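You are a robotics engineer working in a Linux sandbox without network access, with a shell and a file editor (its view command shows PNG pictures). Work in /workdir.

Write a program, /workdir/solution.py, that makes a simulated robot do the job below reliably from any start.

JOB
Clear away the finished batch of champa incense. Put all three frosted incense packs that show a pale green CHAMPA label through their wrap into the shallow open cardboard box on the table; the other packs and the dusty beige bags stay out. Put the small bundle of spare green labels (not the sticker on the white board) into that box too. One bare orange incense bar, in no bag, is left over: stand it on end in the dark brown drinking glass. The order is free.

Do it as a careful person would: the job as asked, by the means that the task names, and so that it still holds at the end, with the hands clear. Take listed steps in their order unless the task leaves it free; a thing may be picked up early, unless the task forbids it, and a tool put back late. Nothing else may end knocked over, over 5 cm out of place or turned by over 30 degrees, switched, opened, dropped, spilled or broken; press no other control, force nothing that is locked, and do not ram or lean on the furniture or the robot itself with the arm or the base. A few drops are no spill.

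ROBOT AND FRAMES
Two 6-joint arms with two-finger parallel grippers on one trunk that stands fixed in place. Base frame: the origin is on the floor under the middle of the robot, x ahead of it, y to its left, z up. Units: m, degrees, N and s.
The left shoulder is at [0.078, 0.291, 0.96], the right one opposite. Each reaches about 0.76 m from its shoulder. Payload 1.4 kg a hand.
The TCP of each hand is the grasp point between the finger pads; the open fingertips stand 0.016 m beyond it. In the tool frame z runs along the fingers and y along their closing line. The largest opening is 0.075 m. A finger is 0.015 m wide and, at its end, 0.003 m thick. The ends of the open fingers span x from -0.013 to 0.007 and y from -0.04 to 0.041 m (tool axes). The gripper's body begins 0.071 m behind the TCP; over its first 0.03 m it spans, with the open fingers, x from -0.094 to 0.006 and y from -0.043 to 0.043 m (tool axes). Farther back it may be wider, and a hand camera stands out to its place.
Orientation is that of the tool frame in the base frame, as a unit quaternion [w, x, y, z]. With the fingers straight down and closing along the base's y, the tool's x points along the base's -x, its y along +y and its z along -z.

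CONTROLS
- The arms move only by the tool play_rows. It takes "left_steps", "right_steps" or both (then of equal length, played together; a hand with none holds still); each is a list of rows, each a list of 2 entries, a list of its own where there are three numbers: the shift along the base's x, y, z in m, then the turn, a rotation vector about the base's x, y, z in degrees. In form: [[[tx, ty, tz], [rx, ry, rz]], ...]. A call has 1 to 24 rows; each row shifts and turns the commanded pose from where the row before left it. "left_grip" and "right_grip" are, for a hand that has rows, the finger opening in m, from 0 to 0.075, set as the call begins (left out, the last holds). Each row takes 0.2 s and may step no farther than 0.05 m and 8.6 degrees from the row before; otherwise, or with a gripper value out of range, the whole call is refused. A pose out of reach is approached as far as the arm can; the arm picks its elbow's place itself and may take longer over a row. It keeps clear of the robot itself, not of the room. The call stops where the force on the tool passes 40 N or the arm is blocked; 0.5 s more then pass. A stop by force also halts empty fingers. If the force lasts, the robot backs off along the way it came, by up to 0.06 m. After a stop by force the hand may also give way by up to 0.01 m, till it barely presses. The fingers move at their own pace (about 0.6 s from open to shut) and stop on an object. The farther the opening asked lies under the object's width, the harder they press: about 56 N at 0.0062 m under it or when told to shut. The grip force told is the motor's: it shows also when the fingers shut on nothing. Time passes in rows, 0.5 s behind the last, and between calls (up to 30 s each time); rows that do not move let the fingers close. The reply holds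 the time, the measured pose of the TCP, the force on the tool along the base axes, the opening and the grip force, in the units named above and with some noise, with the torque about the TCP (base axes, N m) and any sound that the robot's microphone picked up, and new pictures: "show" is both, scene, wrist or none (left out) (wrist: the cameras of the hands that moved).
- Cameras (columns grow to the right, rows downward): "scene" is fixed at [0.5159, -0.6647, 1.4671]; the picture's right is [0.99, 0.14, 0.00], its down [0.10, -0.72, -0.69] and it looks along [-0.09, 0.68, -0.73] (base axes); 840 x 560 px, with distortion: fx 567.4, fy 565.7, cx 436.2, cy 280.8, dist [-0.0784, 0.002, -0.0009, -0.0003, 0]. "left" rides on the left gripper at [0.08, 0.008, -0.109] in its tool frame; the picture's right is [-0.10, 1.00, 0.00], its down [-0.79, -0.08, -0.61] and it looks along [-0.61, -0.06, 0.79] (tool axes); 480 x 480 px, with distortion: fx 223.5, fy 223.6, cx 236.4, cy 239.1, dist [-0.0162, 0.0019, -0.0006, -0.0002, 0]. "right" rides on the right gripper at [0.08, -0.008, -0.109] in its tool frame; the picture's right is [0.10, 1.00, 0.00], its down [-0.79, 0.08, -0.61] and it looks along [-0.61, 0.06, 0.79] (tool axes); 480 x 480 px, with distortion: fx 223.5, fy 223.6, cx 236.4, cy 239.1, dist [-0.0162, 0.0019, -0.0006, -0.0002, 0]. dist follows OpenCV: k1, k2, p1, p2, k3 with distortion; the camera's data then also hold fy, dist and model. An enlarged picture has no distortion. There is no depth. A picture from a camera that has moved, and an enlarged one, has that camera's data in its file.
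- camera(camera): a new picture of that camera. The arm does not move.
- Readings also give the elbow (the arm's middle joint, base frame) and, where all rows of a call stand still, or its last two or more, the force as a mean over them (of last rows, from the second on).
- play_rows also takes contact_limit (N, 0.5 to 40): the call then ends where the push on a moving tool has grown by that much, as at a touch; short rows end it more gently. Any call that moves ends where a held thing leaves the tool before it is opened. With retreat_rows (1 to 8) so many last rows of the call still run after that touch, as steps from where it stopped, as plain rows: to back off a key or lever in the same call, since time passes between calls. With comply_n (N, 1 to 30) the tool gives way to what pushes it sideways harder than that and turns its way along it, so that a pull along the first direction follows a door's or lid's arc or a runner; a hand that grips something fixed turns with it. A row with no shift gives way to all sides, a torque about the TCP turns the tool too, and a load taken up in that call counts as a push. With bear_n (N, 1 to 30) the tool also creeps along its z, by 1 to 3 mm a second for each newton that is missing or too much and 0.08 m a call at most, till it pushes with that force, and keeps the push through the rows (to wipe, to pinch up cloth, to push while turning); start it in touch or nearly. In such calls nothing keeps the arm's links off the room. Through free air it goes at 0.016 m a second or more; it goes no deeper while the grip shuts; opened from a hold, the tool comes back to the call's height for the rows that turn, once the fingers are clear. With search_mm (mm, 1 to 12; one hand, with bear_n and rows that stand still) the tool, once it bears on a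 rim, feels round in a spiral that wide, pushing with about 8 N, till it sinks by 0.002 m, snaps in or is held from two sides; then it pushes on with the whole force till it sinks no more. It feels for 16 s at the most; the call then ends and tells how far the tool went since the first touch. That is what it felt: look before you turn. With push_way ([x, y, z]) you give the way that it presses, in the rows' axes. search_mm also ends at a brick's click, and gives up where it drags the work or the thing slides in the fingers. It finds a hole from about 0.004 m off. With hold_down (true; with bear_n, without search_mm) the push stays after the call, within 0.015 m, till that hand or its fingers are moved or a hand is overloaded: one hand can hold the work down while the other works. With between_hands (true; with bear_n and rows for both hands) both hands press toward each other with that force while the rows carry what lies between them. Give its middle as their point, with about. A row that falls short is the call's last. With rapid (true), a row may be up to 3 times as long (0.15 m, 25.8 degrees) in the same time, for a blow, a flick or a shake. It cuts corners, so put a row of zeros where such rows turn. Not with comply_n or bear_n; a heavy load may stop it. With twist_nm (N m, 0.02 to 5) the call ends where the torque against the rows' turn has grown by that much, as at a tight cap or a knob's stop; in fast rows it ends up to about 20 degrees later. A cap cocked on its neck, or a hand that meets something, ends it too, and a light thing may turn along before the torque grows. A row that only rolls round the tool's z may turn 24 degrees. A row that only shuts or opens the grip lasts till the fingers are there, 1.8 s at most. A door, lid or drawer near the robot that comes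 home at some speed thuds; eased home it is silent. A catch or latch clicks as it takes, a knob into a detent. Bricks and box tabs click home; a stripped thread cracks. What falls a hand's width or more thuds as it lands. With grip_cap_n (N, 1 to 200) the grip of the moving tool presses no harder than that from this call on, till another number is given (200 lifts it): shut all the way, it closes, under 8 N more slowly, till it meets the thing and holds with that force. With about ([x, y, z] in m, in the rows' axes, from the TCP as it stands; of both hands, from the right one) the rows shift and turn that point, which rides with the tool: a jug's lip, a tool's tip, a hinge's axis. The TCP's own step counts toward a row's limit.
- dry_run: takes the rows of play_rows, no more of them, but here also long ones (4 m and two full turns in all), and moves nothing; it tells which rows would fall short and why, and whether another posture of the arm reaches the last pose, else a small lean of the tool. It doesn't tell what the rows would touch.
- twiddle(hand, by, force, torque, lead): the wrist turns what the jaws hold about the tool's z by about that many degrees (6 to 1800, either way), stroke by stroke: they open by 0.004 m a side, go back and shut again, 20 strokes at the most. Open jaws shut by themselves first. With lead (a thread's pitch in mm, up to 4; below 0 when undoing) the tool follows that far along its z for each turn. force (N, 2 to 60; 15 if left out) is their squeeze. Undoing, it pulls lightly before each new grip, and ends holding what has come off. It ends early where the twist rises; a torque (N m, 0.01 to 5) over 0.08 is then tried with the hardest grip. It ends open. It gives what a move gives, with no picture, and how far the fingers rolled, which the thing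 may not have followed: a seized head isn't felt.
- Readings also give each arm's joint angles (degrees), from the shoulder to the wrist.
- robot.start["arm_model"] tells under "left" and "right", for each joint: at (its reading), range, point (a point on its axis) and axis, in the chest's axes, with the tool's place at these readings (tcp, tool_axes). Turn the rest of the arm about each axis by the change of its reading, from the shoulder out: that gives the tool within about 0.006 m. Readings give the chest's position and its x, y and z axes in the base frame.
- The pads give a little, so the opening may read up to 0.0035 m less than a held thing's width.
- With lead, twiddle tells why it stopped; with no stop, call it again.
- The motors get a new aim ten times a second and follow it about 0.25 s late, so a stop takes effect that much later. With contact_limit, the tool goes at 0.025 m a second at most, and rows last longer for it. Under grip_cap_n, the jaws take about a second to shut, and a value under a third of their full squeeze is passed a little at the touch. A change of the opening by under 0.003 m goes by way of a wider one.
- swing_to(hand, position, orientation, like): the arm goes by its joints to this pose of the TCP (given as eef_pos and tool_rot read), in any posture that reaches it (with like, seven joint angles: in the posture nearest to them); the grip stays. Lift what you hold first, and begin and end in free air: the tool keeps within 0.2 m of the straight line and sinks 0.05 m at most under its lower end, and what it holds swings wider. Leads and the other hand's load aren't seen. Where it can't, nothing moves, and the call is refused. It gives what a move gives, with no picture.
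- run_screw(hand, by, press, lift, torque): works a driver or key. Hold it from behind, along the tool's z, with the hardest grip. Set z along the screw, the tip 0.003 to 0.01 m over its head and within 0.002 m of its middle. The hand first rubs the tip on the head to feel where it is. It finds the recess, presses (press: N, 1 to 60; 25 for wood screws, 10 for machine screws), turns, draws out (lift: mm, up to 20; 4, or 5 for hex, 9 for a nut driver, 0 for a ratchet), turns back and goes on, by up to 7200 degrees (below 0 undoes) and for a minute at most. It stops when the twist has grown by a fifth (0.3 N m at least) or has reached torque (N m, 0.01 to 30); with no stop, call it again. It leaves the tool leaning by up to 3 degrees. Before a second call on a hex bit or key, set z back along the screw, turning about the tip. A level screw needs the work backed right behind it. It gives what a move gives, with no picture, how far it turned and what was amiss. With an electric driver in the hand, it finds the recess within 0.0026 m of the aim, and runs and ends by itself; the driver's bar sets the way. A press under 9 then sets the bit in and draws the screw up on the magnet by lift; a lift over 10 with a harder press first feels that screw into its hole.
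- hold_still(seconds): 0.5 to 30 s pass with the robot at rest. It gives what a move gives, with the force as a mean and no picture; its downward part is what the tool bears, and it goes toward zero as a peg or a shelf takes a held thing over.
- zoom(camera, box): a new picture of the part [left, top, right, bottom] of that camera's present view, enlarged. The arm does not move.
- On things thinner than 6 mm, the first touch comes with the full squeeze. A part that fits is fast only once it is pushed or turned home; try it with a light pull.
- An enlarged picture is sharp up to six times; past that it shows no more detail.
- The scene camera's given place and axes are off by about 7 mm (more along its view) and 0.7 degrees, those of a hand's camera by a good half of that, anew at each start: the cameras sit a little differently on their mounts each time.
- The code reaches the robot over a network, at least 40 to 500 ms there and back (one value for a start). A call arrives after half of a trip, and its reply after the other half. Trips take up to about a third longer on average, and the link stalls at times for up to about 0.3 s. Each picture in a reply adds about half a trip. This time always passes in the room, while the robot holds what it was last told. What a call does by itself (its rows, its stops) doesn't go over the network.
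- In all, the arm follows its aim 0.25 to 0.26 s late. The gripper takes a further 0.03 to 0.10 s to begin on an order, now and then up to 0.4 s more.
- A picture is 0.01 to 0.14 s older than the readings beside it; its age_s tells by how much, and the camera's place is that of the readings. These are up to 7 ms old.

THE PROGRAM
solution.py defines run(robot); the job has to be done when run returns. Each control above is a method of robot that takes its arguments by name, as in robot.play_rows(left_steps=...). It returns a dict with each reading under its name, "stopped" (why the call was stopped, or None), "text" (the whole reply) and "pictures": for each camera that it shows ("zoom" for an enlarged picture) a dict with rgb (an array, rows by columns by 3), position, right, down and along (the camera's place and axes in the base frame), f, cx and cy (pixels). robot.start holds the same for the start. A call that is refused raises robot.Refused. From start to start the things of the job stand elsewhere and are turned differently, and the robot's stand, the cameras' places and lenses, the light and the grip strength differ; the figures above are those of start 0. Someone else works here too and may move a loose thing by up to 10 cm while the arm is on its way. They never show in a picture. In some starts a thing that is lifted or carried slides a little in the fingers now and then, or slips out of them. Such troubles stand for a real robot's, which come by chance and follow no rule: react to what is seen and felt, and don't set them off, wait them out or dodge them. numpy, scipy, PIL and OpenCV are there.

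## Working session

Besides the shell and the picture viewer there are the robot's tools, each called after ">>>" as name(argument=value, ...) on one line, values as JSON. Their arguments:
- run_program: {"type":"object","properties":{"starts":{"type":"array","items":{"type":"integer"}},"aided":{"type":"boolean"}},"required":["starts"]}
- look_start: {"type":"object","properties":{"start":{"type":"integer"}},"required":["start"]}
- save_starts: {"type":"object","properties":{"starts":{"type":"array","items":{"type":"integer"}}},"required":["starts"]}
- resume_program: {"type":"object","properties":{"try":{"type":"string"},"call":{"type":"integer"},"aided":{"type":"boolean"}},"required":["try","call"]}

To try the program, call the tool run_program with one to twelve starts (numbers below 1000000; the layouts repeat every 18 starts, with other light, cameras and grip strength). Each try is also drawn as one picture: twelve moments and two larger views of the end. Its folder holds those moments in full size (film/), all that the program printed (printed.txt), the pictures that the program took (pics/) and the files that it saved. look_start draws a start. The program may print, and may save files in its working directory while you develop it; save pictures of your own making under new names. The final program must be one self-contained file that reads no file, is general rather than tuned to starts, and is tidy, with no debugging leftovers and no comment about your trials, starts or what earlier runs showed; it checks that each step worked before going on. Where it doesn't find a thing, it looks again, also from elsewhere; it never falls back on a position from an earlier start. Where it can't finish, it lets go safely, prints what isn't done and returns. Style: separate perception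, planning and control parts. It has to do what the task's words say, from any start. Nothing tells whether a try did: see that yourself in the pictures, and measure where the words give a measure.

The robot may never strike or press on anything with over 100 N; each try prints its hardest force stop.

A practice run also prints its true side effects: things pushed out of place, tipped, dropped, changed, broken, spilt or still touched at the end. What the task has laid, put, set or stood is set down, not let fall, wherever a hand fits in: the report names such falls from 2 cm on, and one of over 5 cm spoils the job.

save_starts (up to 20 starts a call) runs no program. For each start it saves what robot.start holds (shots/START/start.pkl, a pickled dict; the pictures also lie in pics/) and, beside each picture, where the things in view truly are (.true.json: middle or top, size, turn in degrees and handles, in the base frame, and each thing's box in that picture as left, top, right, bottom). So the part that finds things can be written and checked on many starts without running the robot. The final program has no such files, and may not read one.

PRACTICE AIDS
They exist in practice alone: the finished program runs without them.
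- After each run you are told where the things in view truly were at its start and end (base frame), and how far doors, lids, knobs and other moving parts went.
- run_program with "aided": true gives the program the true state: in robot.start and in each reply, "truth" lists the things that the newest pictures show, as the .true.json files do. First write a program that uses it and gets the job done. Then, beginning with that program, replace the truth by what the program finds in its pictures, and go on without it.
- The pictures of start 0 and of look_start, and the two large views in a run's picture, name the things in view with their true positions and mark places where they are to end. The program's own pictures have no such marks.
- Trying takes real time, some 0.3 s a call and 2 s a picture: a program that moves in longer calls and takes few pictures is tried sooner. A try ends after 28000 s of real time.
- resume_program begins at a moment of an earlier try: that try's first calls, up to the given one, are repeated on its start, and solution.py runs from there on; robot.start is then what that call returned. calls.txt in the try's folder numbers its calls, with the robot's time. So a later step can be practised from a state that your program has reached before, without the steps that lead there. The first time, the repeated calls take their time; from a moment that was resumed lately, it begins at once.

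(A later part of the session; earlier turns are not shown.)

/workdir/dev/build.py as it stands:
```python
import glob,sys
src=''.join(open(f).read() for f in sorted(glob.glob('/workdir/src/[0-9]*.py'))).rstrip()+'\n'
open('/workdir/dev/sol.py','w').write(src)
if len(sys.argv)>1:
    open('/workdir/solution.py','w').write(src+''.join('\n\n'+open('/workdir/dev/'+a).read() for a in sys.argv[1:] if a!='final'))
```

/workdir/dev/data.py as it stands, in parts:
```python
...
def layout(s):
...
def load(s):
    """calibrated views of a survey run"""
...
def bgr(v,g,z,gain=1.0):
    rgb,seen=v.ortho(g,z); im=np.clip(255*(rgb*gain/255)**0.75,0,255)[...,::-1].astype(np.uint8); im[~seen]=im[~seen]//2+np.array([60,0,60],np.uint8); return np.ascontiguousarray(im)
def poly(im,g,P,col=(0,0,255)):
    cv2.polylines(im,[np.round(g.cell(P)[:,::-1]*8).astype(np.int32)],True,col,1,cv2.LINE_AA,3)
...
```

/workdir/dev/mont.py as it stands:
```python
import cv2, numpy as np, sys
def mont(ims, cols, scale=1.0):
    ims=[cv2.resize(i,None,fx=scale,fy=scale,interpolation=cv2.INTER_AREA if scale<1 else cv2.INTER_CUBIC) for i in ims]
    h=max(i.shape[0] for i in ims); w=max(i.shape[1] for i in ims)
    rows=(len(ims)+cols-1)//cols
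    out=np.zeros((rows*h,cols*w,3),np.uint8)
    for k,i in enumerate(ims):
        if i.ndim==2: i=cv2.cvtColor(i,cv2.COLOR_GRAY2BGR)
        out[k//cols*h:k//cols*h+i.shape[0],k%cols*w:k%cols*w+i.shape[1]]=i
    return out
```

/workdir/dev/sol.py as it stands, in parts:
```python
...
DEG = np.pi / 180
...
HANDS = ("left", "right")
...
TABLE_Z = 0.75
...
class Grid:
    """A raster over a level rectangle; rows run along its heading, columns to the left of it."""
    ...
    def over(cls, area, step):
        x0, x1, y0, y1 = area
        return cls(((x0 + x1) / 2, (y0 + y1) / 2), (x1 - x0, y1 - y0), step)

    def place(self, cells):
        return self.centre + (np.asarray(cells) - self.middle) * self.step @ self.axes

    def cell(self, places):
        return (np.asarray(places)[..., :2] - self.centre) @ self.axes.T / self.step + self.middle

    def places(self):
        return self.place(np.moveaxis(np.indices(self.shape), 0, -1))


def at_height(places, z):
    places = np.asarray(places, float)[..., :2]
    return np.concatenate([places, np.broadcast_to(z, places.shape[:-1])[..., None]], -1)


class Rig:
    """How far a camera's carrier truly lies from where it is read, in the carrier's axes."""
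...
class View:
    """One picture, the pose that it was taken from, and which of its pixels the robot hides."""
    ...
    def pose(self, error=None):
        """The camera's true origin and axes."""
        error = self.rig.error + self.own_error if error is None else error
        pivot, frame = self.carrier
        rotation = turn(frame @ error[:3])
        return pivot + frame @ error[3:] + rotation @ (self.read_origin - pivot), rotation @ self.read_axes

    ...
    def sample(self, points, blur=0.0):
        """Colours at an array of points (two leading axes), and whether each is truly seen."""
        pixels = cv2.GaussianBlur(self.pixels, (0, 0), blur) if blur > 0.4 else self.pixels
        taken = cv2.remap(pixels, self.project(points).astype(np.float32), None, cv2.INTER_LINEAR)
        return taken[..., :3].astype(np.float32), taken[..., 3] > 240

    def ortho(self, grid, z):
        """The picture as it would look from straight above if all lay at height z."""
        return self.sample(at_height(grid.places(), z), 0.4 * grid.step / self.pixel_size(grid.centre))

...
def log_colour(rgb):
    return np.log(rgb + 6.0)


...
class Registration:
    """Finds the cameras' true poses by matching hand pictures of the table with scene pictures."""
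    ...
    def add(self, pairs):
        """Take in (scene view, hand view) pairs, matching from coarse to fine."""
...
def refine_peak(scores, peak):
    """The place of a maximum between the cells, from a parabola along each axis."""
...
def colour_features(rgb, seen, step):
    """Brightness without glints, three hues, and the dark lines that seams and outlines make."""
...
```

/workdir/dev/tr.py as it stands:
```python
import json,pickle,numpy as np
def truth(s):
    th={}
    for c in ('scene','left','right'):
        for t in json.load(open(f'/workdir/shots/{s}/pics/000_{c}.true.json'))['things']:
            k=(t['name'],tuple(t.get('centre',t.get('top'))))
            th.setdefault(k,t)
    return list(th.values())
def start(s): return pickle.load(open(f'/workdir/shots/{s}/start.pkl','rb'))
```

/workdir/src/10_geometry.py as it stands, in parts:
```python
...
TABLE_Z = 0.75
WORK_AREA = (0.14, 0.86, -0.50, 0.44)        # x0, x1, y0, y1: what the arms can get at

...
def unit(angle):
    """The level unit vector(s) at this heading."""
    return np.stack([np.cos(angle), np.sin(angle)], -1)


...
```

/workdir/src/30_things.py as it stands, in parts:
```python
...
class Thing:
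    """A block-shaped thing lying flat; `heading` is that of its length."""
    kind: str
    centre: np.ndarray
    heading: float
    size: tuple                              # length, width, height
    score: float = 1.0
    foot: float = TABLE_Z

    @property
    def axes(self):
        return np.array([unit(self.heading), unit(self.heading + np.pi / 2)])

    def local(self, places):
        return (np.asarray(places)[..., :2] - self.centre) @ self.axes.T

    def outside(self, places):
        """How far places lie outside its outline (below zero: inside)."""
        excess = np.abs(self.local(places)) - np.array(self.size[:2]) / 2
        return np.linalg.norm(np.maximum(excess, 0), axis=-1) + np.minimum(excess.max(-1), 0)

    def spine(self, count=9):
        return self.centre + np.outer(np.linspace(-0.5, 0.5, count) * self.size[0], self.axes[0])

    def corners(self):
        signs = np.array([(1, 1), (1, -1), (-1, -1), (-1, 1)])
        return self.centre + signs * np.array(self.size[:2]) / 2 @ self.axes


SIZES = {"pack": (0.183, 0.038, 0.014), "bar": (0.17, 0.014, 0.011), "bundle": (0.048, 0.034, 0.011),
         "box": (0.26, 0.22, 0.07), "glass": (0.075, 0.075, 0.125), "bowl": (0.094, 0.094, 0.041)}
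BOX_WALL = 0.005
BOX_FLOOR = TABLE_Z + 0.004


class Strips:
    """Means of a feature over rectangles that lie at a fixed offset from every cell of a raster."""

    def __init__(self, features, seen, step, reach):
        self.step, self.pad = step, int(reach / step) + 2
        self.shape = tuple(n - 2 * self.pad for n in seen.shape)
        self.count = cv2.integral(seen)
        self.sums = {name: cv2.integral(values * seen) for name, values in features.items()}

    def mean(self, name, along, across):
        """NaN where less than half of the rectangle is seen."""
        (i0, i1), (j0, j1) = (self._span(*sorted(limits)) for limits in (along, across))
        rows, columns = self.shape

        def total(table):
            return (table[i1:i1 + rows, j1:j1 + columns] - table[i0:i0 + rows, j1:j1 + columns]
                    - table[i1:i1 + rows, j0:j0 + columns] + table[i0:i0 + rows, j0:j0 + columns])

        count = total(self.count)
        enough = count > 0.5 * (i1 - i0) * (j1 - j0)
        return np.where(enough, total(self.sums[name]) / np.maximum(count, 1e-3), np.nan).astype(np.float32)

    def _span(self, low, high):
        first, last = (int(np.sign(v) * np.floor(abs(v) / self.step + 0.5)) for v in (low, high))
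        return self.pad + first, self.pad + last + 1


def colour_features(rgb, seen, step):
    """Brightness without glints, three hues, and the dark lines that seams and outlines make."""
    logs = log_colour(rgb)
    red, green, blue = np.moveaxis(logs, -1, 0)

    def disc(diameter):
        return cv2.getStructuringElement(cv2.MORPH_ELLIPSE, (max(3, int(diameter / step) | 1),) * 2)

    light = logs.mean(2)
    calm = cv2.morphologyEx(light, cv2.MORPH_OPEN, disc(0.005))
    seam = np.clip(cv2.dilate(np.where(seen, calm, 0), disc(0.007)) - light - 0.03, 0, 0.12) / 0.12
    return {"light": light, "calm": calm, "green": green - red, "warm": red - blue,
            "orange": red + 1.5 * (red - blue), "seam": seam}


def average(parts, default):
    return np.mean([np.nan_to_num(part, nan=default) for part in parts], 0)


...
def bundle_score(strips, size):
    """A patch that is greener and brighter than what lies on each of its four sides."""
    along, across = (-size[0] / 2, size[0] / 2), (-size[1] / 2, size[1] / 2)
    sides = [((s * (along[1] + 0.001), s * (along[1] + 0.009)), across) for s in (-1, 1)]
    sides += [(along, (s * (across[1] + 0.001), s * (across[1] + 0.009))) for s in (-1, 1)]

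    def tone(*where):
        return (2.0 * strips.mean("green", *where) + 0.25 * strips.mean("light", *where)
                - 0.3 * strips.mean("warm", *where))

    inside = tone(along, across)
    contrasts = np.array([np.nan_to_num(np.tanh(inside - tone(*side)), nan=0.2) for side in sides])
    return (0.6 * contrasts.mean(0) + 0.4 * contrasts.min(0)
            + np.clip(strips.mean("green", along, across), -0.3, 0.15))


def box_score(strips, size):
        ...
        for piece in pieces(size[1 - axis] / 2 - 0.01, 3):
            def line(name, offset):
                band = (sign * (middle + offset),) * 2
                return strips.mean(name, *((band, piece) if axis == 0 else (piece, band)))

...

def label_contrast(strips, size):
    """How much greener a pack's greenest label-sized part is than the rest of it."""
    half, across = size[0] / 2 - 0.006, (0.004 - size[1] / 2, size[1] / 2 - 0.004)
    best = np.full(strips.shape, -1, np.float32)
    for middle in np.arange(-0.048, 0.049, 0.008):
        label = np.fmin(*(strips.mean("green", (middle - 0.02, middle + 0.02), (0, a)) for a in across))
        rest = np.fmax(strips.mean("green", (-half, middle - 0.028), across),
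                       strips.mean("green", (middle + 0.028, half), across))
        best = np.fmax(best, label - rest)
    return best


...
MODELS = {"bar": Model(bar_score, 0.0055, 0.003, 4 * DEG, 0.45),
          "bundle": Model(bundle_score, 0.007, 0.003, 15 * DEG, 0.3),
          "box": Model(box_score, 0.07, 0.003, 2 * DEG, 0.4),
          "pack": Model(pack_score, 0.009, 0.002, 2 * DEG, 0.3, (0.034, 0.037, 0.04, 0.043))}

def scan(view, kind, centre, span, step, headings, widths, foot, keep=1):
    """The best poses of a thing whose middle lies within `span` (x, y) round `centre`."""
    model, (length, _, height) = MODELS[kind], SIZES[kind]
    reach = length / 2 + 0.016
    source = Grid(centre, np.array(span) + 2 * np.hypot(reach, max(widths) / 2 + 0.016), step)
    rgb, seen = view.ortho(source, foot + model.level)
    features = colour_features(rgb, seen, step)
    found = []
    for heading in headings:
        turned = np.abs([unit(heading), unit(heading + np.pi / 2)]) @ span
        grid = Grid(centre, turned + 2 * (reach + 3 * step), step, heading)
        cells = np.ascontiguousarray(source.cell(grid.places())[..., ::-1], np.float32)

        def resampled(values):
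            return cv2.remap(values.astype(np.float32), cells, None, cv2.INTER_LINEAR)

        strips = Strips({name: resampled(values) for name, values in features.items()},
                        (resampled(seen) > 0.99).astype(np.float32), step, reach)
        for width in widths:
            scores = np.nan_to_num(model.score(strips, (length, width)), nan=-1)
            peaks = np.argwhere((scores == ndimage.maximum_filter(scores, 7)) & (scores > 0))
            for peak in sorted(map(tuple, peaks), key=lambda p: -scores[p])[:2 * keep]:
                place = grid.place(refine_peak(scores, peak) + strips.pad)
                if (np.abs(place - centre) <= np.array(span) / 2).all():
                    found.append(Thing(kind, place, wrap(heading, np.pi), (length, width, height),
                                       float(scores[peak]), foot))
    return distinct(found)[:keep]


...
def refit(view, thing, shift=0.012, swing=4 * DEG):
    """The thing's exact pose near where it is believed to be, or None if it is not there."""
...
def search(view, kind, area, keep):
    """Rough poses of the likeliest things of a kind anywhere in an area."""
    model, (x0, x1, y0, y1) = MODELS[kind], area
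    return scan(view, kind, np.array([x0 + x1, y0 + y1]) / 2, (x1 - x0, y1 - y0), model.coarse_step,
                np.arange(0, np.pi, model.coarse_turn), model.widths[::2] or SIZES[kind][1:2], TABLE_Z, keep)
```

```bash
cd /workdir/src; python - <<'E'
f='30_things.py'; s=open(f).read()
a=s.index('class Strips:'); b=s.index('def colour_features')
s=s[:a]+'''class Strips:
    """Means of a feature over rectangles that lie at a fixed offset from every cell of a raster."""

    def __init__(self, features, seen, source, grid, reach):
        corner = source.cell(grid.place((0, 0)))
        self.warp = np.c_[(source.axes @ grid.axes.T)[::-1, ::-1], corner[::-1]]
        self.features, self.grid, self.pad = features, grid, int(reach / grid.step) + 2
        self.shape = tuple(n - 2 * self.pad for n in grid.shape)
        self.turned = {"seen": (self._turn(seen) > 0.99).astype(np.float32)}
        self.means = {}

    def mean(self, name, along, across):
        """NaN where less than half of the rectangle is seen."""
        (i, rows), (j, columns) = (self._span(*sorted(limits)) for limits in (along, across))
        if (name, rows, columns) not in self.means:
            if name not in self.turned:
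                self.turned[name] = self._turn(self.features[name]) * self.turned["seen"]
            share, total = (cv2.blur(self.turned[n], (columns, rows), anchor=(0, 0)) for n in ("seen", name))
            self.means[name, rows, columns] = total / np.where(share > 0.5, share, np.float32("nan"))
        return self.means[name, rows, columns][i:i + self.shape[0], j:j + self.shape[1]]

    def _turn(self, values):
        return cv2.warpAffine(values.astype(np.float32), self.warp, self.grid.shape[::-1],
                              flags=cv2.INTER_LINEAR | cv2.WARP_INVERSE_MAP)

    def _span(self, low, high):
        count = int(round((high - low) / self.grid.step + 1e-6)) + 1
        return self.pad + int(round((low + high) / 2 / self.grid.step - (count - 1) / 2)), count


'''+s[b:]
s=s.replace('''        cells = np.ascontiguousarray(source.cell(grid.places())[..., ::-1], np.float32)

        def resampled(values):
            return cv2.remap(values.astype(np.float32), cells, None, cv2.INTER_LINEAR)

        strips = Strips({name: resampled(values) for name, values in features.items()},
                        (resampled(seen) > 0.99).astype(np.float32), step, reach)
''','''        strips = Strips(features, seen, source, grid, reach)
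''')
s=s.replace('''    return {"light": light, "calm": calm, "green": green - red, "warm": red - blue,
            "orange": red + 1.5 * (red - blue), "seam": seam}''','''    ridge = cv2.morphologyEx(light, cv2.MORPH_TOPHAT, disc(0.012))
    rim = np.tanh(ridge / 0.15) * np.clip((red - blue) / 0.45, 0, 1)
    return {"light": light, "calm": calm, "green": green - red, "warm": red - blue,
            "orange": red + 1.5 * (red - blue), "seam": seam, "rim": rim}''')
a=s.index('            def line(name, offset):'); b=s.index('def label_contrast')
s=s[:a]+'''            def line(offset):
                band = (sign * (middle + offset),) * 2
                return strips.mean("rim", *((band, piece) if axis == 0 else (piece, band)))

            parts.append(np.fmax(line(-0.001), line(0.001)) - np.fmin(line(-0.008), line(0.008)))
    return average(parts, 0.25)


'''+s[b:]
s=s.replace('''    half, across = size[0] / 2 - 0.006, (0.004 - size[1] / 2, size[1] / 2 - 0.004)
''','''    across = (0.004 - size[1] / 2, size[1] / 2 - 0.004)
''')
s=s.replace('''        rest = np.fmax(strips.mean("green", (-half, middle - 0.028), across),
                       strips.mean("green", (middle + 0.028, half), across))
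''','''        rest = np.fmax(*(strips.mean("green", (middle + s * 0.028, middle + s * 0.044), across) for s in (-1, 1)))
''')
s=s.replace("than the rest of it","than the parts next to that")
s=s.replace("0.6 * contrasts.mean(0) + 0.4 * contrasts.min(0)","0.4 * contrasts.mean(0) + 0.6 * contrasts.min(0)")
s=s.replace("0.002, 2 * DEG, 0.3, (0.034","0.002, 3 * DEG, 0.3, (0.034")
s=s.replace("model.widths[::2] or SIZES[kind][1:2]","SIZES[kind][1:2]")
s=s.replace("peaks = np.argwhere((scores == ndimage.maximum_filter(scores, 7)) & (scores > 0))","peaks = np.argwhere((scores == cv2.dilate(scores, np.ones((7, 7)))) & (scores > 0.15))")
s+='''def ring_scores(view, kind, grid):
    """For each cell, how well the edges round it follow the rim of a round thing standing there."""
    diameter, _, height = SIZES[kind]
    rgb, seen = view.ortho(grid, TABLE_Z + height)
    logs = cv2.GaussianBlur(log_colour(rgb), (0, 0), 0.7)
    planes = np.dstack([logs.mean(2), 1.5 * (logs[..., 0] - logs[..., 2]), 1.5 * (logs[..., 1] - logs[..., 0])])
    slope = np.gradient(planes, grid.step, axis=0) + 1j * np.gradient(planes, grid.step, axis=1)
    seen = cv2.erode(seen.astype(np.uint8), np.ones((5, 5)))
    edges = seen * (slope ** 2).sum(2) / ((np.abs(slope) ** 2).sum(2) + 20.0 ** 2)
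    span = np.arange(-int(diameter / grid.step), int(diameter / grid.step) + 1) * grid.step
    offsets = span[:, None] + 1j * span
    ring = np.clip((0.003 - np.abs(np.abs(offsets) - diameter / 2 + 0.0012)) / grid.step + 0.5, 0, 1)
    kernel = ring / ring.sum() * np.exp(2j * np.angle(offsets))

    def gathered(values, weights):
        return cv2.filter2D(values.astype(np.float32), -1, weights.astype(np.float32), borderType=cv2.BORDER_CONSTANT)

    fit = gathered(edges.real, kernel.real) + gathered(edges.imag, kernel.imag)
    return fit / np.maximum(gathered(seen, np.abs(kernel)), 0.7)


def find_rings(view, kind, area, keep):
    grid = Grid.over(np.array(area) + [-0.05, 0.05, -0.05, 0.05], 0.0015)
    scores = ring_scores(view, kind, grid)
    peaks = np.argwhere((scores == cv2.dilate(scores, np.ones((21, 21)))) & (scores > 0.1))
    return [Thing(kind, grid.place(refine_peak(scores, peak)), 0.0, SIZES[kind], float(scores[peak]))
            for peak in sorted(map(tuple, peaks), key=lambda p: -scores[p])[:keep]]


def find_table_edge(view):
    """The x of the table's near edge: the first long line across, counted from the table."""
    grid = Grid.over((0.1, 0.44, -0.5, 0.5), 0.002)
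    rgb, seen = view.ortho(grid, TABLE_Z)
    logs = cv2.blur(log_colour(rgb), (9, 1))
    planes = np.dstack([logs.mean(2), 4 * (logs[..., 1] - logs[..., 0])])
    steps = np.tanh(np.linalg.norm(planes[4:] - planes[:-4], axis=2) / 0.25) * (seen[4:] & seen[:-4])
    steps -= ndimage.median_filter(steps, (15, 1))
    rows, columns = np.indices(steps.shape)
    lines = np.max([ndimage.map_coordinates(steps, [rows + slope * (columns - grid.middle[1]), columns], order=1).mean(1)
                    for slope in np.linspace(-0.03, 0.03, 13)], 0)
    strong = np.flatnonzero((lines > 0.5 * lines.max()) & (lines == ndimage.maximum_filter1d(lines, 9)))
    return grid.place((strong[-1] + 2, 0))[0], lines[strong[-1]], lines.max()


'''
open(f,'w').write(s)
E
cd ../dev; python build.py; cat > t8.py <<'E'
from data import *
def extra(s):
    st=tr.start(s); rigs={n:Rig() for n in('scene',)+HANDS}; V={'scene':View(st['pictures']['scene'],'scene',rigs['scene'],st)}
    for h in HANDS: V[h+'0']=View(st['pictures'][h],h,rigs[h],st)
    f=f'/workdir/pics/cal{s}.pkl'; names=['left0','right0']
    if not os.path.exists(f):
        Registration(rigs).add([(V['scene'],V[n]) for n in names])
        pickle.dump(({n:r.error for n,r in rigs.items()},{n:V[n].own_error for n in names}),open(f,'wb'))
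    a,b=pickle.load(open(f,'rb'))
    for n in a: rigs[n].error=a[n]
    for n in b: V[n].own_error=b[n]
    V['packs']=V['scene']; return V
def views(s): return load(s) if s>=18 else extra(s)
if __name__=='__main__':
  for s in range(36):
    V=views(s); D=layout(s); out=[]
    for kind in('glass','bowl'):
        for n in ('scene','left0')+(('right0',) if kind=='glass' else ()):
            C=find_rings(V[n],kind,(0.25,0.8,-0.45,0.4),30); ok=[c for c in C if np.linalg.norm(c.centre-D[kind])<0.02]; no=[c for c in C if c not in ok]
            out.append((f'{ok[0].score:.2f}'+(f' {((ok[0].centre-D[kind])*1000).round()}' if n=='scene' else '') if ok else '----')+f'/{no[0].score:.2f}')
        out.append('|')
    e=find_table_edge(V['scene'])
    print(s,*out,'edge %.0f %.2f %.2f'%((e[0]-D['edge'])*1000,e[1],e[2]))
E
python t8.py
```

```text
0 0.73 [-4. -0.]/0.54 ----/0.58 ----/0.88 | 0.70 [-4. -4.]/0.50 0.64/0.45 | edge 0 0.29 0.29
1 0.74 [1. 3.]/0.85 ----/0.34 0.43/0.50 | 0.81 [-1.  5.]/0.87 ----/0.32 | edge 0 0.30 0.30
2 0.67 [-7.  7.]/0.89 ----/0.45 0.28/0.83 | 0.83 [0. 4.]/0.91 0.22/0.45 | edge -2 0.26 0.43
3 0.77 [-4. -7.]/0.89 ----/0.33 ----/0.89 | 0.86 [-0. -4.]/0.88 ----/0.35 | edge -2 0.33 0.41
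4 0.79 [-3.  2.]/0.88 ----/0.33 0.46/0.62 | 0.90 [-3.  0.]/0.91 ----/0.31 | edge 0 0.38 0.39
5 0.79 [-3. -5.]/0.91 ----/0.42 ----/0.84 | 0.66 [-2. -9.]/0.89 ----/0.44 | edge 0 0.28 0.28
6 0.73 [-2. -3.]/0.86 ----/0.45 0.48/0.73 | 0.69 [-1. -7.]/0.82 0.28/0.50 | edge 0 0.37 0.52
7 0.60 [ 1. -3.]/0.90 ----/0.34 ----/0.87 | 0.85 [ 4. -3.]/0.88 0.37/0.35 | edge 2 0.36 0.36
8 0.81 [-4.  8.]/0.88 0.40/0.40 ----/0.87 | 0.83 [2. 9.]/0.86 ----/0.39 | edge -6 0.32 0.32
9 0.69 [ 0. -3.]/0.88 ----/0.37 0.35/0.57 | 0.76 [ 2. -2.]/0.87 0.42/0.35 | edge 0 0.46 0.46
10 0.81 [-9.  2.]/0.91 ----/0.45 ----/0.74 | 0.72 [-5. -5.]/0.91 0.41/0.44 | edge -2 0.35 0.35
11 0.75 [ 3. -1.]/0.88 ----/0.39 ----/0.87 | 0.89 [ 1. -4.]/0.90 ----/0.32 | edge 6 0.34 0.34
12 0.82 [1. 1.]/0.90 ----/0.42 ----/0.66 | 0.64 [-1. -1.]/0.88 ----/0.42 | edge 4 0.32 0.32
13 0.74 [ 2. -1.]/0.89 ----/0.37 0.43/0.51 | 0.75 [ 4. -1.]/0.88 0.41/0.34 | edge 0 0.35 0.35
14 0.71 [-5. -5.]/0.59 ----/0.43 ----/0.88 | 0.83 [-4. -4.]/0.43 ----/0.49 | edge -102 0.36 0.48
15 0.56 [-6. -1.]/0.56 ----/0.38 ----/0.88 | 0.67 [-9. -6.]/0.84 ----/0.33 | edge -150 0.37 0.47
16 0.68 [-3. -5.]/0.88 ----/0.46 ----/0.71 | 0.89 [-2. -7.]/0.89 0.52/0.42 | edge 0 0.41 0.41
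17 0.71 [-1. -4.]/0.83 ----/0.34 ----/0.85 | 0.66 [-1. -8.]/0.86 0.33/0.37 | edge 2 0.38 0.46
18 0.76 [-1.  3.]/0.88 ----/0.54 ----/0.92 | 0.65 [-2.  4.]/0.87 0.62/0.46 | edge -2 0.34 0.49
19 0.60 [ 0. -4.]/0.88 ----/0.31 0.26/0.41 | 0.77 [ 2. -2.]/0.83 ----/0.35 | edge 0 0.37 0.40
20 0.80 [-2.  1.]/0.90 ----/0.36 0.39/0.82 | 0.83 [ 7. -2.]/0.88 ----/0.39 | edge 2 0.34 0.34
21 0.66 [-1. -1.]/0.88 ----/0.33 ----/0.89 | 0.74 [ 3. -4.]/0.86 0.24/0.35 | edge 0 0.37 0.37
22 0.67 [1. 2.]/0.89 ----/0.33 0.33/0.68 | 0.72 [1. 0.]/0.89 ----/0.34 | edge 4 0.28 0.43
23 0.69 [-3. -1.]/0.89 ----/0.39 ----/0.89 | 0.76 [-5. -4.]/0.89 ----/0.39 | edge 0 0.39 0.43
24 0.66 [ 3. -4.]/0.86 ----/0.36 0.40/0.69 | 0.80 [2. 2.]/0.78 0.37/0.37 | edge -2 0.34 0.41
25 0.70 [-1.  1.]/0.89 ----/0.33 ----/0.86 | 0.78 [ 3. -0.]/0.88 0.35/0.33 | edge 0 0.32 0.51
26 0.67 [-3.  5.]/0.87 0.29/0.44 ----/0.87 | 0.81 [1. 3.]/0.86 ----/0.40 | edge 2 0.31 0.46
27 0.71 [-5.  3.]/0.88 ----/0.45 ----/0.74 | 0.86 [-5.  1.]/0.90 ----/0.45 | edge -4 0.40 0.40
28 0.69 [-3.  1.]/0.87 ----/0.51 0.37/0.69 | 0.76 [-3. -1.]/0.86 0.57/0.51 | edge 0 0.29 0.41
29 0.80 [ 2. -3.]/0.90 ----/0.34 ----/0.82 | 0.74 [ 4. -5.]/0.88 0.27/0.35 | edge 2 0.39 0.39
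30 0.83 [-1. -2.]/0.90 ----/0.41 ----/0.69 | 0.78 [ 2. -0.]/0.81 ----/0.40 | edge 0 0.37 0.37
31 0.73 [-1.  1.]/0.88 ----/0.49 0.42/0.57 | 0.59 [-1.  0.]/0.88 0.57/0.38 | edge 0 0.44 0.55
32 0.66 [-1. -4.]/0.91 ----/0.40 ----/0.85 | 0.74 [ 3. -6.]/0.89 0.31/0.40 | edge 0 0.28 0.46
33 0.68 [-6.  1.]/0.88 ----/0.34 ----/0.88 | 0.72 [-4.  0.]/0.85 ----/0.32 | edge -6 0.31 0.58
34 0.81 [2. 1.]/0.90 ----/0.34 ----/0.83 | 0.77 [ 2. -5.]/0.90 ----/0.35 | edge 4 0.45 0.56
35 0.75 [-2. -3.]/0.89 ----/0.44 ----/0.82 | 0.69 [-4. -7.]/0.87 ----/0.32 | edge -2 0.33 0.33
```

```bash
cd /workdir/dev; cat > t9.py <<'E'
from t8 import *
np.set_printoptions(precision=2)
def desc(v,c):
    g=Grid(c.centre,(0.12,0.12),0.0015); rgb,seen=v.ortho(g,TABLE_Z+c.size[2]); F=colour_features(rgb,seen,g.step); r=np.linalg.norm(g.places()-c.centre,axis=-1); R=c.size[0]/2
    rim=(abs(r-R+0.001)<0.002)&seen; ins=(r<R-0.006)&seen
    return np.array([c.score,np.median(F['warm'][rim]),F['seam'][ins].mean(),np.percentile(F['light'][ins],80)-np.median(F['light'][rim])])
A={}
for s in range(36):
    V=views(s); D=layout(s); v=V['scene']
    for kind in('glass','bowl'):
        for c in find_rings(v,kind,(0.25,0.8,-0.45,0.4),4):
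            if c.score<0.45: continue
            o=v.pose()[0]; n='other'
            for m,p,z in(('glass',D['glass'],0.875),('bowl',D['bowl'],0.791),('tape',D['shift']+[0.437,-0.471],0.798)):
                if np.linalg.norm(o[:2]+(c.centre-o[:2])*(o[2]-z)/(o[2]-0.75-c.size[2])-p)<0.035: n=m
            A.setdefault((kind,n),[]).append(desc(v,c))
for k,a in A.items(): print(k,len(a),np.min(a,0),np.median(a,0),np.max(a,0))
g=Grid.over((0.05,0.5,-0.5,0.5),0.002)
cv2.imwrite('../pics/a.png',mont([bgr(views(s)[n],g,0.75,1.5) for s in(14,15,0) for n in('scene','left0','right0')],3,1))
E
python t9.py
```

```text
('glass', 'glass') 36 [ 0.56  0.13  0.14 -0.32] [ 0.72  0.26  0.23 -0.2 ] [0.83 0.37 0.4  0.33]
('glass', 'tape') 36 [ 0.54  0.08  0.19 -1.23] [ 0.88  0.41  0.32 -0.5 ] [0.91 0.61 0.86 0.83]
('glass', 'bowl') 37 [0.47 0.12 0.47 0.36] [0.6  0.35 0.58 0.56] [0.73 0.52 0.67 0.88]
('glass', 'other') 23 [ 0.45  0.1   0.06 -0.23] [0.5  0.43 0.55 0.73] [0.62 0.8  0.72 1.5 ]
('bowl', 'bowl') 48 [0.49 0.09 0.42 0.27] [0.73 0.27 0.55 0.5 ] [0.9  0.42 0.65 1.29]
('bowl', 'tape') 38 [ 0.5   0.05  0.22 -0.55] [ 0.88  0.45  0.37 -0.37] [0.91 0.57 0.8  0.67]
('bowl', 'other') 22 [0.45 0.02 0.06 0.04] [0.47 0.36 0.55 0.65] [0.61 0.54 0.73 1.39]
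('bowl', 'glass') 15 [ 0.46  0.17  0.24 -0.21] [0.59 0.34 0.3  0.02] [0.81 0.59 0.44 0.43]
```

View /workdir/pics/a.png

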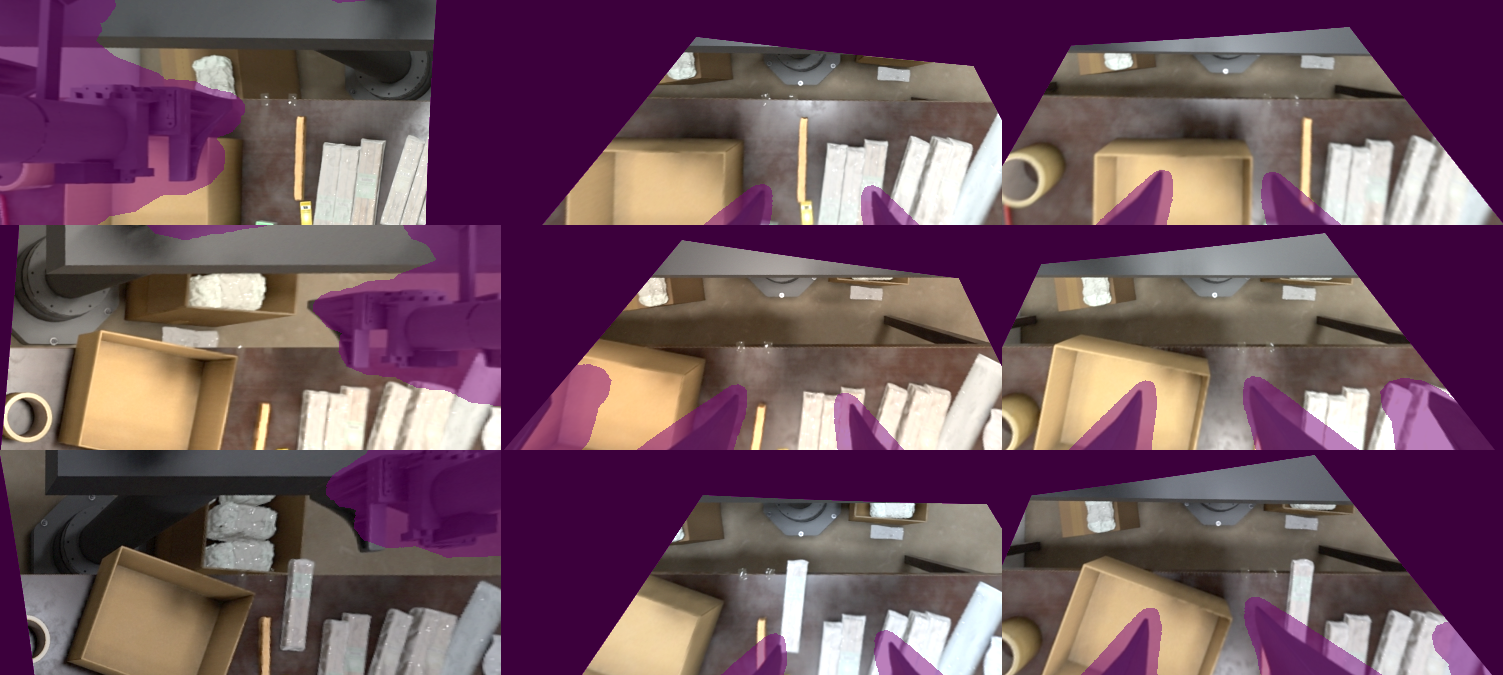

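```bash
cd /workdir/src; python - <<'E'
f='30_things.py'; s=open(f).read()
s=s[:s.index('def find_rings')]
s=s.replace('''    def outside(self, places):
        """How far places lie outside its outline (below zero: inside)."""
''','''    def outside(self, places):
        """How far places lie outside its outline (below zero: inside)."""
        if self.kind in ROUND:
            return np.linalg.norm(self.local(places), axis=-1) - self.size[0] / 2
''')
s=s.replace('''BOX_WALL = 0.005
''','''ROUND = ("glass", "bowl")
BOX_WALL = 0.005
''')
s=s.replace('''"""A block-shaped thing lying flat; `heading` is that of its length."""''','''"""A block or an upright round thing on a level surface; `heading` is that of its length."""''')
s+='''def ring_traits(view, thing):
    """Whether a ring is a thick cardboard-coloured band, and how busy and light it is inside."""
    radii, headings = thing.size[0] / 2 + np.arange(-0.032, 0.021, 0.001), np.arange(0, 2 * np.pi, 0.04)
    places = thing.centre + radii[:, None, None] * unit(headings)
    rgb, seen = view.sample(at_height(places, TABLE_Z + thing.size[2]))
    features = colour_features(rgb, seen, 0.001)
    profile = ndimage.uniform_filter1d(np.percentile(features["orange"], 35, axis=1), 5)
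    band = profile[22:42].max() - np.percentile(features["orange"][-3:], 35)
    glow = np.percentile(features["light"][:26], 80) - np.median(features["light"][29:33])
    return band, features["seam"][:26].mean(), glow


def find_round(view, kind, area):
    """The glass or the steel bowl; a roll of tape also shows a ring, but a thick brown one."""
    grid = Grid.over(np.array(area) + [-0.05, 0.05, -0.05, 0.05], 0.0015)
    scores = ring_scores(view, kind, grid)
    peaks = np.argwhere((scores == cv2.dilate(scores, np.ones((21, 21)))) & (scores > 0.45))
    for peak in sorted(map(tuple, peaks), key=lambda p: -scores[p])[:8]:
        thing = Thing(kind, grid.place(refine_peak(scores, peak)), 0.0, SIZES[kind], float(scores[peak]))
        band, busy, glow = ring_traits(view, thing)
        filled = glow > 0.35 and busy > 0.3
        if band < 0.9 and filled == (kind == "bowl") and within(thing.centre, area):
            return thing
    return None


def within(place, area):
    return area[0] <= place[0] <= area[1] and area[2] <= place[1] <= area[3]


def around(place, reach):
    return place[0] - reach, place[0] + reach, place[1] - reach, place[1] + reach


def find_box(view, area):
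    """The box, sought round the largest light patch of cardboard colour."""
    grid = Grid.over(area, 0.005)
    rgb, seen = view.ortho(grid, TABLE_Z + SIZES["box"][2])
    logs = log_colour(rgb)
    cardboard = seen * (logs[..., 0] - logs[..., 2] > 0.5) * rgb[..., 0]
    middle = cv2.GaussianBlur(cardboard, (0, 0), 0.07 / grid.step, borderType=cv2.BORDER_CONSTANT)
    rough = search(view, "box", around(grid.place(np.unravel_index(middle.argmax(), grid.shape)), 0.11), 1)
    return refit(view, rough[0]) if rough else None


def find_best(view, kind, area, apart=()):
    """The likeliest bar or bundle in an area that is not a part of one of the things `apart`."""
    rough = [t for t in search(view, kind, area, 6) if t.score > 0.7 * MODELS[kind].least
             and all(other.outside(t.centre) > 0 for other in apart)]
    found = [t for t in (refit(view, t) for t in rough[:2]) if t]
    return max(found, key=lambda t: t.score, default=None)


def pack_freshness(view, pack):
    """Green of a pack's label less the beige of its wrap: high for CHAMPA, low for the dusty bags."""
    grid = Grid(pack.centre, (pack.size[0] - 0.03, 0.02), 0.002, pack.heading)
    rgb, seen = view.ortho(grid, pack.foot + pack.size[2])
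    if seen.mean() < 0.5:
        return -1.0
    red, green, blue = log_colour(rgb[seen]).T
    return float(np.percentile(green - red, 88) - np.median(red - blue))


def find_table_edge(views):
    """The x of the table's near edge: the long line across that all views agree on."""
    grid = Grid.over((0.15, 0.44, -0.45, 0.45), 0.002)
    lines = 0
    for view in views:
        rgb, seen = view.ortho(grid, TABLE_Z)
        logs = cv2.blur(log_colour(rgb), (9, 1))
        planes = np.dstack([logs.mean(2), 4 * (logs[..., 1] - logs[..., 0])])
        steps = np.tanh(np.linalg.norm(planes[4:] - planes[:-4], axis=2) / 0.25) * (seen[4:] & seen[:-4])
        steps -= ndimage.median_filter(steps, (15, 1))
        rows, columns = np.indices(steps.shape)
        slanted = [ndimage.map_coordinates(steps, [rows + slope * (columns - grid.middle[1]), columns], order=1)
                   for slope in np.linspace(-0.03, 0.03, 13)]
        lines = lines + np.mean(slanted, 2).max(0)
    edges = grid.place(np.c_[np.arange(len(lines)) + 2, np.zeros(len(lines))])[:, 0]
    return float(edges[np.argmax(lines * (edges > STAND_EDGE + 0.025))])


def block_points(thing, margin=0.0):
    """The corners of a block, or points round the top and foot of a round thing."""
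    if thing.kind in ROUND:
        outline = thing.centre + (thing.size[0] / 2 + margin) * unit(np.arange(16) * np.pi / 8)
    else:
        outline = replace(thing, size=tuple(np.array(thing.size) + 2 * margin)).corners()
    return np.vstack([at_height(outline, thing.foot), at_height(outline, thing.foot + thing.size[2])])


class Clutter:
    """Where unnamed things lie on the table.

    The table is dark and the things on it are light, but so is its sheen.  Sheen moves with the
    viewpoint, so a place is bare if any view shows it dark, and stays so while it looks the same.
    """

    def __init__(self, edge):
        self.grid = Grid.over(WORK_AREA, 0.002)
        self.on_table = self.grid.places()[..., 0] > edge
        self.taken = self.on_table.copy()
        self.last_light = np.full(self.grid.shape, np.nan)
        self.named = np.zeros(self.grid.shape, bool)

    def update(self, scene_view, other_views, things):
        light, dark, seen = self._look(scene_view, things)
        change = light - self.last_light
        change -= np.nanmedian(change[seen & self.on_table]) if np.isfinite(change[seen]).any() else 0
        arrived = ndimage.binary_opening(seen & ~dark & (change > 0.3), iterations=2)
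        named = np.any([t.outside(self.grid.places()) < 0.007 for t in things] + [~self.on_table], 0)
        self.taken = (self.taken | arrived) & ~dark & ~self.named & ~named
        for view in other_views:
            self.taken &= ~self._look(view, things)[1]
        self.taken = ndimage.binary_opening(self.taken, iterations=2)
        self.last_light, self.named = np.where(seen, light, self.last_light), named

    def _look(self, view, things):
        rgb, seen = view.ortho(self.grid, TABLE_Z + 0.007)
        origin = view.pose()[0]
        for thing in things:
            if thing.size[2] > 0.03:
                points = block_points(thing, 0.004)
                stretch = (origin[2] - TABLE_Z) / np.maximum(origin[2] - points[:, 2:], 0.02)
                shadow = self.grid.cell(origin + (points - origin) * stretch)[:, ::-1].astype(np.int32)
                seen &= cv2.fillConvexPoly(np.ones(seen.shape, np.uint8), cv2.convexHull(shadow), 0) > 0
        logs = log_colour(rgb)
        light = logs.mean(2)
        if (seen & self.on_table).sum() < 1000:
            return light, np.zeros_like(seen), np.zeros_like(seen)
        low, high = np.percentile(light[seen & self.on_table], (20, 97))
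        tinted = logs[..., 0] - logs[..., 2] > 0.55
        return light, seen & (light < low + np.where(tinted, 0.25, 0.6) * (high - low)), seen


'''
open(f,'w').write(s)
f='10_geometry.py'; s=open(f).read()
s=s.replace('''WORK_AREA =''','''STAND_EDGE = 0.15                            # the robot's own stand reaches this far ahead
WORK_AREA =''')
open(f,'w').write(s)
E
cd ../dev; python build.py; cat > t10.py <<'E'
from t8 import *
import sys
for s in range(int(sys.argv[1]),36,2):
    V=views(s); D=layout(s); v=V['scene']; t=time.time(); out=[]
    edge=find_table_edge([v,V['left0'],V['right0']]); area=(edge+0.01,0.8,-0.45,0.4); out.append('edge %.0f'%((edge-D['edge'])*1000))
    def rep(n,c,x):
        if c is None: return n+' NONE'
        e=np.linalg.norm(c.centre-(x[0] if isinstance(x,tuple) else x))*1000
        return f'{n} {c.score:.2f} {e:.0f}'+(' WRONG' if e>15 else '')
    box=find_box(v,area); glass=find_round(v,'glass',area); bowl=find_round(v,'bowl',area)
    C=search(v,'pack',area,8); fr=[pack_freshness(v,c) for c in C]; top=max(f for f,c in zip(fr,C) if c.score>0.5)
    packs=[]
    for c,f in zip(C,fr):
        e=min(np.linalg.norm(c.centre-p[0]) for p in D['packs'])
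        if c.score>0.42 or e<0.02: out.append(('P' if e<0.02 else 'x')+f'{c.score:.2f}/{f-top:.2f}')
        if e<0.02: packs.append(refit(V['packs'],c) or c)
    bar=find_best(v,'bar',area); bundle=find_best(v,'bundle',area,packs)
    out+=[rep('box',box,D['box']),rep('gl',glass,D['glass']),rep('bowl',bowl,D['bowl']),rep('bar',bar,D['bar']),rep('bun',bundle,D['bundle'])]
    th=[x for x in [box,glass,bowl,bar,bundle]+packs if x]
    cl=Clutter(edge); cl.update(v,[V['left0'],V['right0']],th)
    im=bgr(v,cl.grid,0.757); im[cl.taken]=im[cl.taken]//2+np.array([0,0,127],np.uint8)
    for x in th: poly(im,cl.grid,block_points(x)[:len(block_points(x))//2],(0,255,0))
    cv2.imwrite(f'../pics/c{s}.png',im); pickle.dump((edge,th,cl.taken),open(f'../pics/sc{s}.pkl','wb'))
    print(s,'%.0fs'%(time.time()-t),*out,flush=True)
E
python t10.py 0 > /tmp/o1 2>&1 & python t10.py 1 >/tmp/o2 2>&1; wait; cat /tmp/o1 /tmp/o2 | sort -n; python -c "
from data import *
cv2.imwrite('../pics/a.png',mont([cv2.imread(f'../pics/c{s}.png') for s in (0,5,7,9,14,15,18,19,21,24,27,31)],4,1))"
```

```text
0 5s edge -1 P0.95/0.00 P0.69/-0.01 P0.66/-0.02 x0.60/-0.25 x0.45/0.00 x0.42/0.13 box 0.63 3 gl 0.74 4 bowl 0.45 46 WRONG bar 0.81 5 bun 0.84 3
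1 5s edge 1 P0.71/0.00 P0.71/-0.05 P0.63/-0.02 box 0.68 5 gl 0.74 3 bowl 0.80 5 bar 0.79 1 bun 0.85 1
2 4s edge -3 P0.95/0.00 P0.67/-0.01 P0.64/-0.05 x0.45/0.00 box 0.80 14 gl 0.68 9 bowl 0.83 4 bar 0.87 11 bun 0.74 7
3 5s edge -5 P0.72/0.00 P0.65/-0.05 x0.60/-0.25 P0.58/-0.02 box 0.69 5 gl 0.89 339 WRONG bowl NONE bar 0.87 7 bun 0.67 7
4 4s edge 1 P0.66/-0.04 P0.62/0.00 x0.52/-0.24 x0.52/-0.23 P0.43/-0.01 box 0.69 4 gl 0.88 305 WRONG bowl 0.90 3 bar 0.88 2 bun 0.63 4
5 4s edge -1 P0.90/0.00 P0.57/-0.04 P0.56/-0.08 box 0.70 4 gl 0.91 389 WRONG bowl 0.65 9 bar 0.86 6 bun 0.74 8
6 4s edge -1 P0.92/0.00 P0.61/-0.05 P0.48/-0.02 x0.44/-0.01 box 0.84 3 gl 0.73 4 bowl 0.69 7 bar 0.84 4 bun 0.85 5
7 4s edge 3 P0.75/0.00 P0.63/-0.05 x0.42/-0.24 P0.33/-0.03 box 0.77 2 gl 0.59 3 bowl 0.85 5 bar 0.86 3 bun NONE
8 4s edge -7 P0.77/0.00 P0.66/-0.05 x0.60/-0.24 P0.55/-0.03 box 0.67 15 gl 0.88 359 WRONG bowl 0.83 9 bar 0.87 12 bun 0.60 8
9 4s edge -1 P0.92/0.00 P0.58/-0.04 P0.58/-0.02 box 0.82 2 gl 0.69 3 bowl 0.76 3 bar 0.87 2 bun 0.81 1
10 4s edge -3 P0.88/0.00 P0.68/-0.05 P0.36/-0.02 box 0.69 5 gl 0.91 340 WRONG bowl 0.71 7 bar 0.85 6 bun 0.80 10
11 5s edge 7 P0.68/0.00 x0.63/-0.23 P0.54/-0.01 P0.53/-0.03 x0.47/-0.24 x0.46/-0.25 box 0.57 8 gl 0.88 366 WRONG bowl 0.89 4 bar 0.87 7 bun 0.67 4
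12 5s edge 1 P0.77/0.00 P0.64/-0.06 x0.57/-0.25 P0.49/-0.04 box 0.66 5 gl 0.90 367 WRONG bowl NONE bar 0.86 4 bun 0.67 2
13 6s edge -1 P0.93/0.00 P0.62/-0.05 P0.59/-0.02 box 0.90 5 gl 0.74 3 bowl 0.75 4 bar 0.81 1 bun 0.71 1
14 6s edge -3 P0.68/0.00 P0.67/-0.04 P0.63/-0.02 x0.56/-0.23 x0.44/-0.25 box 0.44 32 WRONG gl 0.71 7 bowl 0.83 5 bar 0.86 5 bun 0.90 6
15 4s edge -7 P0.88/0.00 P0.67/-0.05 P0.63/-0.03 box 0.67 4 gl 0.57 6 bowl 0.49 47 WRONG bar 0.75 6 bun 0.83 6
16 5s edge -1 P0.72/0.00 x0.65/-0.24 P0.54/-0.05 P0.54/-0.02 x0.51/-0.25 x0.43/-0.26 box 0.77 4 gl 0.68 6 bowl 0.89 7 bar 0.89 7 bun 0.67 8
17 4s edge 3 P0.91/0.00 P0.64/-0.04 x0.49/-0.23 x0.43/-0.00 P0.40/-0.02 box 0.58 4 gl 0.71 4 bowl NONE bar 0.84 1 bun 0.79 3
18 5s edge -3 P0.91/0.00 P0.70/-0.03 x0.64/-0.26 P0.63/-0.05 box 0.74 5 gl 0.76 3 bowl NONE bar 0.89 2 bun 0.80 3
19 5s edge -1 P0.78/0.00 P0.65/-0.07 P0.53/-0.04 x0.51/-0.28 box 0.79 3 gl 0.60 4 bowl 0.77 3 bar 0.89 4 bun 0.62 3
20 5s edge 1 P0.95/0.00 P0.68/-0.06 x0.66/-0.25 P0.65/-0.04 x0.54/-0.26 box 0.64 6 gl 0.90 286 WRONG bowl 0.83 7 bar 0.87 2 bun 0.75 2
21 5s edge -1 P0.90/0.00 P0.63/-0.03 P0.62/-0.06 x0.46/0.01 box 0.87 2 gl 0.66 2 bowl 0.73 5 bar 0.86 1 bun 0.88 1
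22 5s edge 3 P0.94/0.00 P0.63/-0.03 P0.59/-0.07 x0.43/0.00 box 0.79 5 gl 0.67 2 bowl 0.73 1 bar 0.85 2 bun 0.87 4
23 5s edge -1 P0.91/0.00 P0.63/-0.03 P0.63/-0.07 x0.46/0.01 box 0.77 2 gl 0.69 3 bowl 0.76 6 bar 0.88 3 bun 0.85 5
24 4s edge -3 P0.72/0.00 x0.63/-0.24 P0.59/-0.05 P0.57/-0.03 x0.46/-0.26 box 0.68 2 gl 0.66 5 bowl 0.80 3 bar 0.88 2 bun 0.86 4
25 4s edge 1 P0.73/0.00 P0.61/-0.06 P0.56/-0.03 x0.49/-0.25 box 0.66 5 gl 0.70 1 bowl NONE bar 0.88 2 bun 0.68 2
26 4s edge 1 P0.93/0.00 P0.68/-0.06 P0.62/-0.04 x0.45/0.00 box 0.75 8 gl 0.68 5 bowl 0.81 3 bar 0.89 7 bun 0.84 5
27 4s edge -3 P0.89/0.00 P0.60/-0.04 P0.59/-0.05 x0.55/-0.24 box 0.68 6 gl 0.71 6 bowl 0.87 5 bar 0.87 4 bun 0.54 6
28 4s edge 1 P0.93/0.00 P0.64/-0.03 P0.64/-0.07 x0.43/-0.00 box 0.70 2 gl 0.69 3 bowl 0.76 4 bar 0.85 3 bun 0.85 5
29 5s edge 3 P0.93/0.00 P0.65/-0.06 P0.57/-0.04 box 0.66 5 gl 0.79 4 bowl 0.74 7 bar 0.82 4 bun 0.81 2
30 3s edge -1 P0.81/0.00 P0.62/-0.05 x0.51/-0.27 P0.49/-0.04 box 0.70 1 gl 0.90 362 WRONG bowl 0.78 2 bar 0.85 5 bun 0.82 2
31 3s edge 1 P0.70/0.00 P0.61/-0.04 x0.58/-0.22 P0.55/-0.02 box 0.65 4 gl 0.74 2 bowl NONE bar 0.89 0 bun 0.77 2
32 5s edge 1 P0.91/0.00 P0.61/-0.07 P0.61/-0.03 box 0.78 2 gl 0.91 396 WRONG bowl 0.74 7 bar 0.80 5 bun 0.42 11
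33 4s edge -7 P0.91/0.00 P0.61/-0.07 P0.59/-0.03 x0.47/-0.00 box 0.78 5 gl 0.69 6 bowl 0.72 4 bar 0.87 8 bun 0.89 8
34 5s edge 5 P0.87/0.00 P0.67/-0.06 P0.56/-0.03 box 0.66 5 gl 0.90 297 WRONG bowl 0.77 5 bar 0.87 3 bun 0.85 3
35 5s edge -3 P0.90/0.00 P0.63/-0.07 P0.61/-0.03 x0.45/-0.00 box 0.71 2 gl 0.76 4 bowl 0.70 8 bar 0.86 5 bun 0.76 6
```

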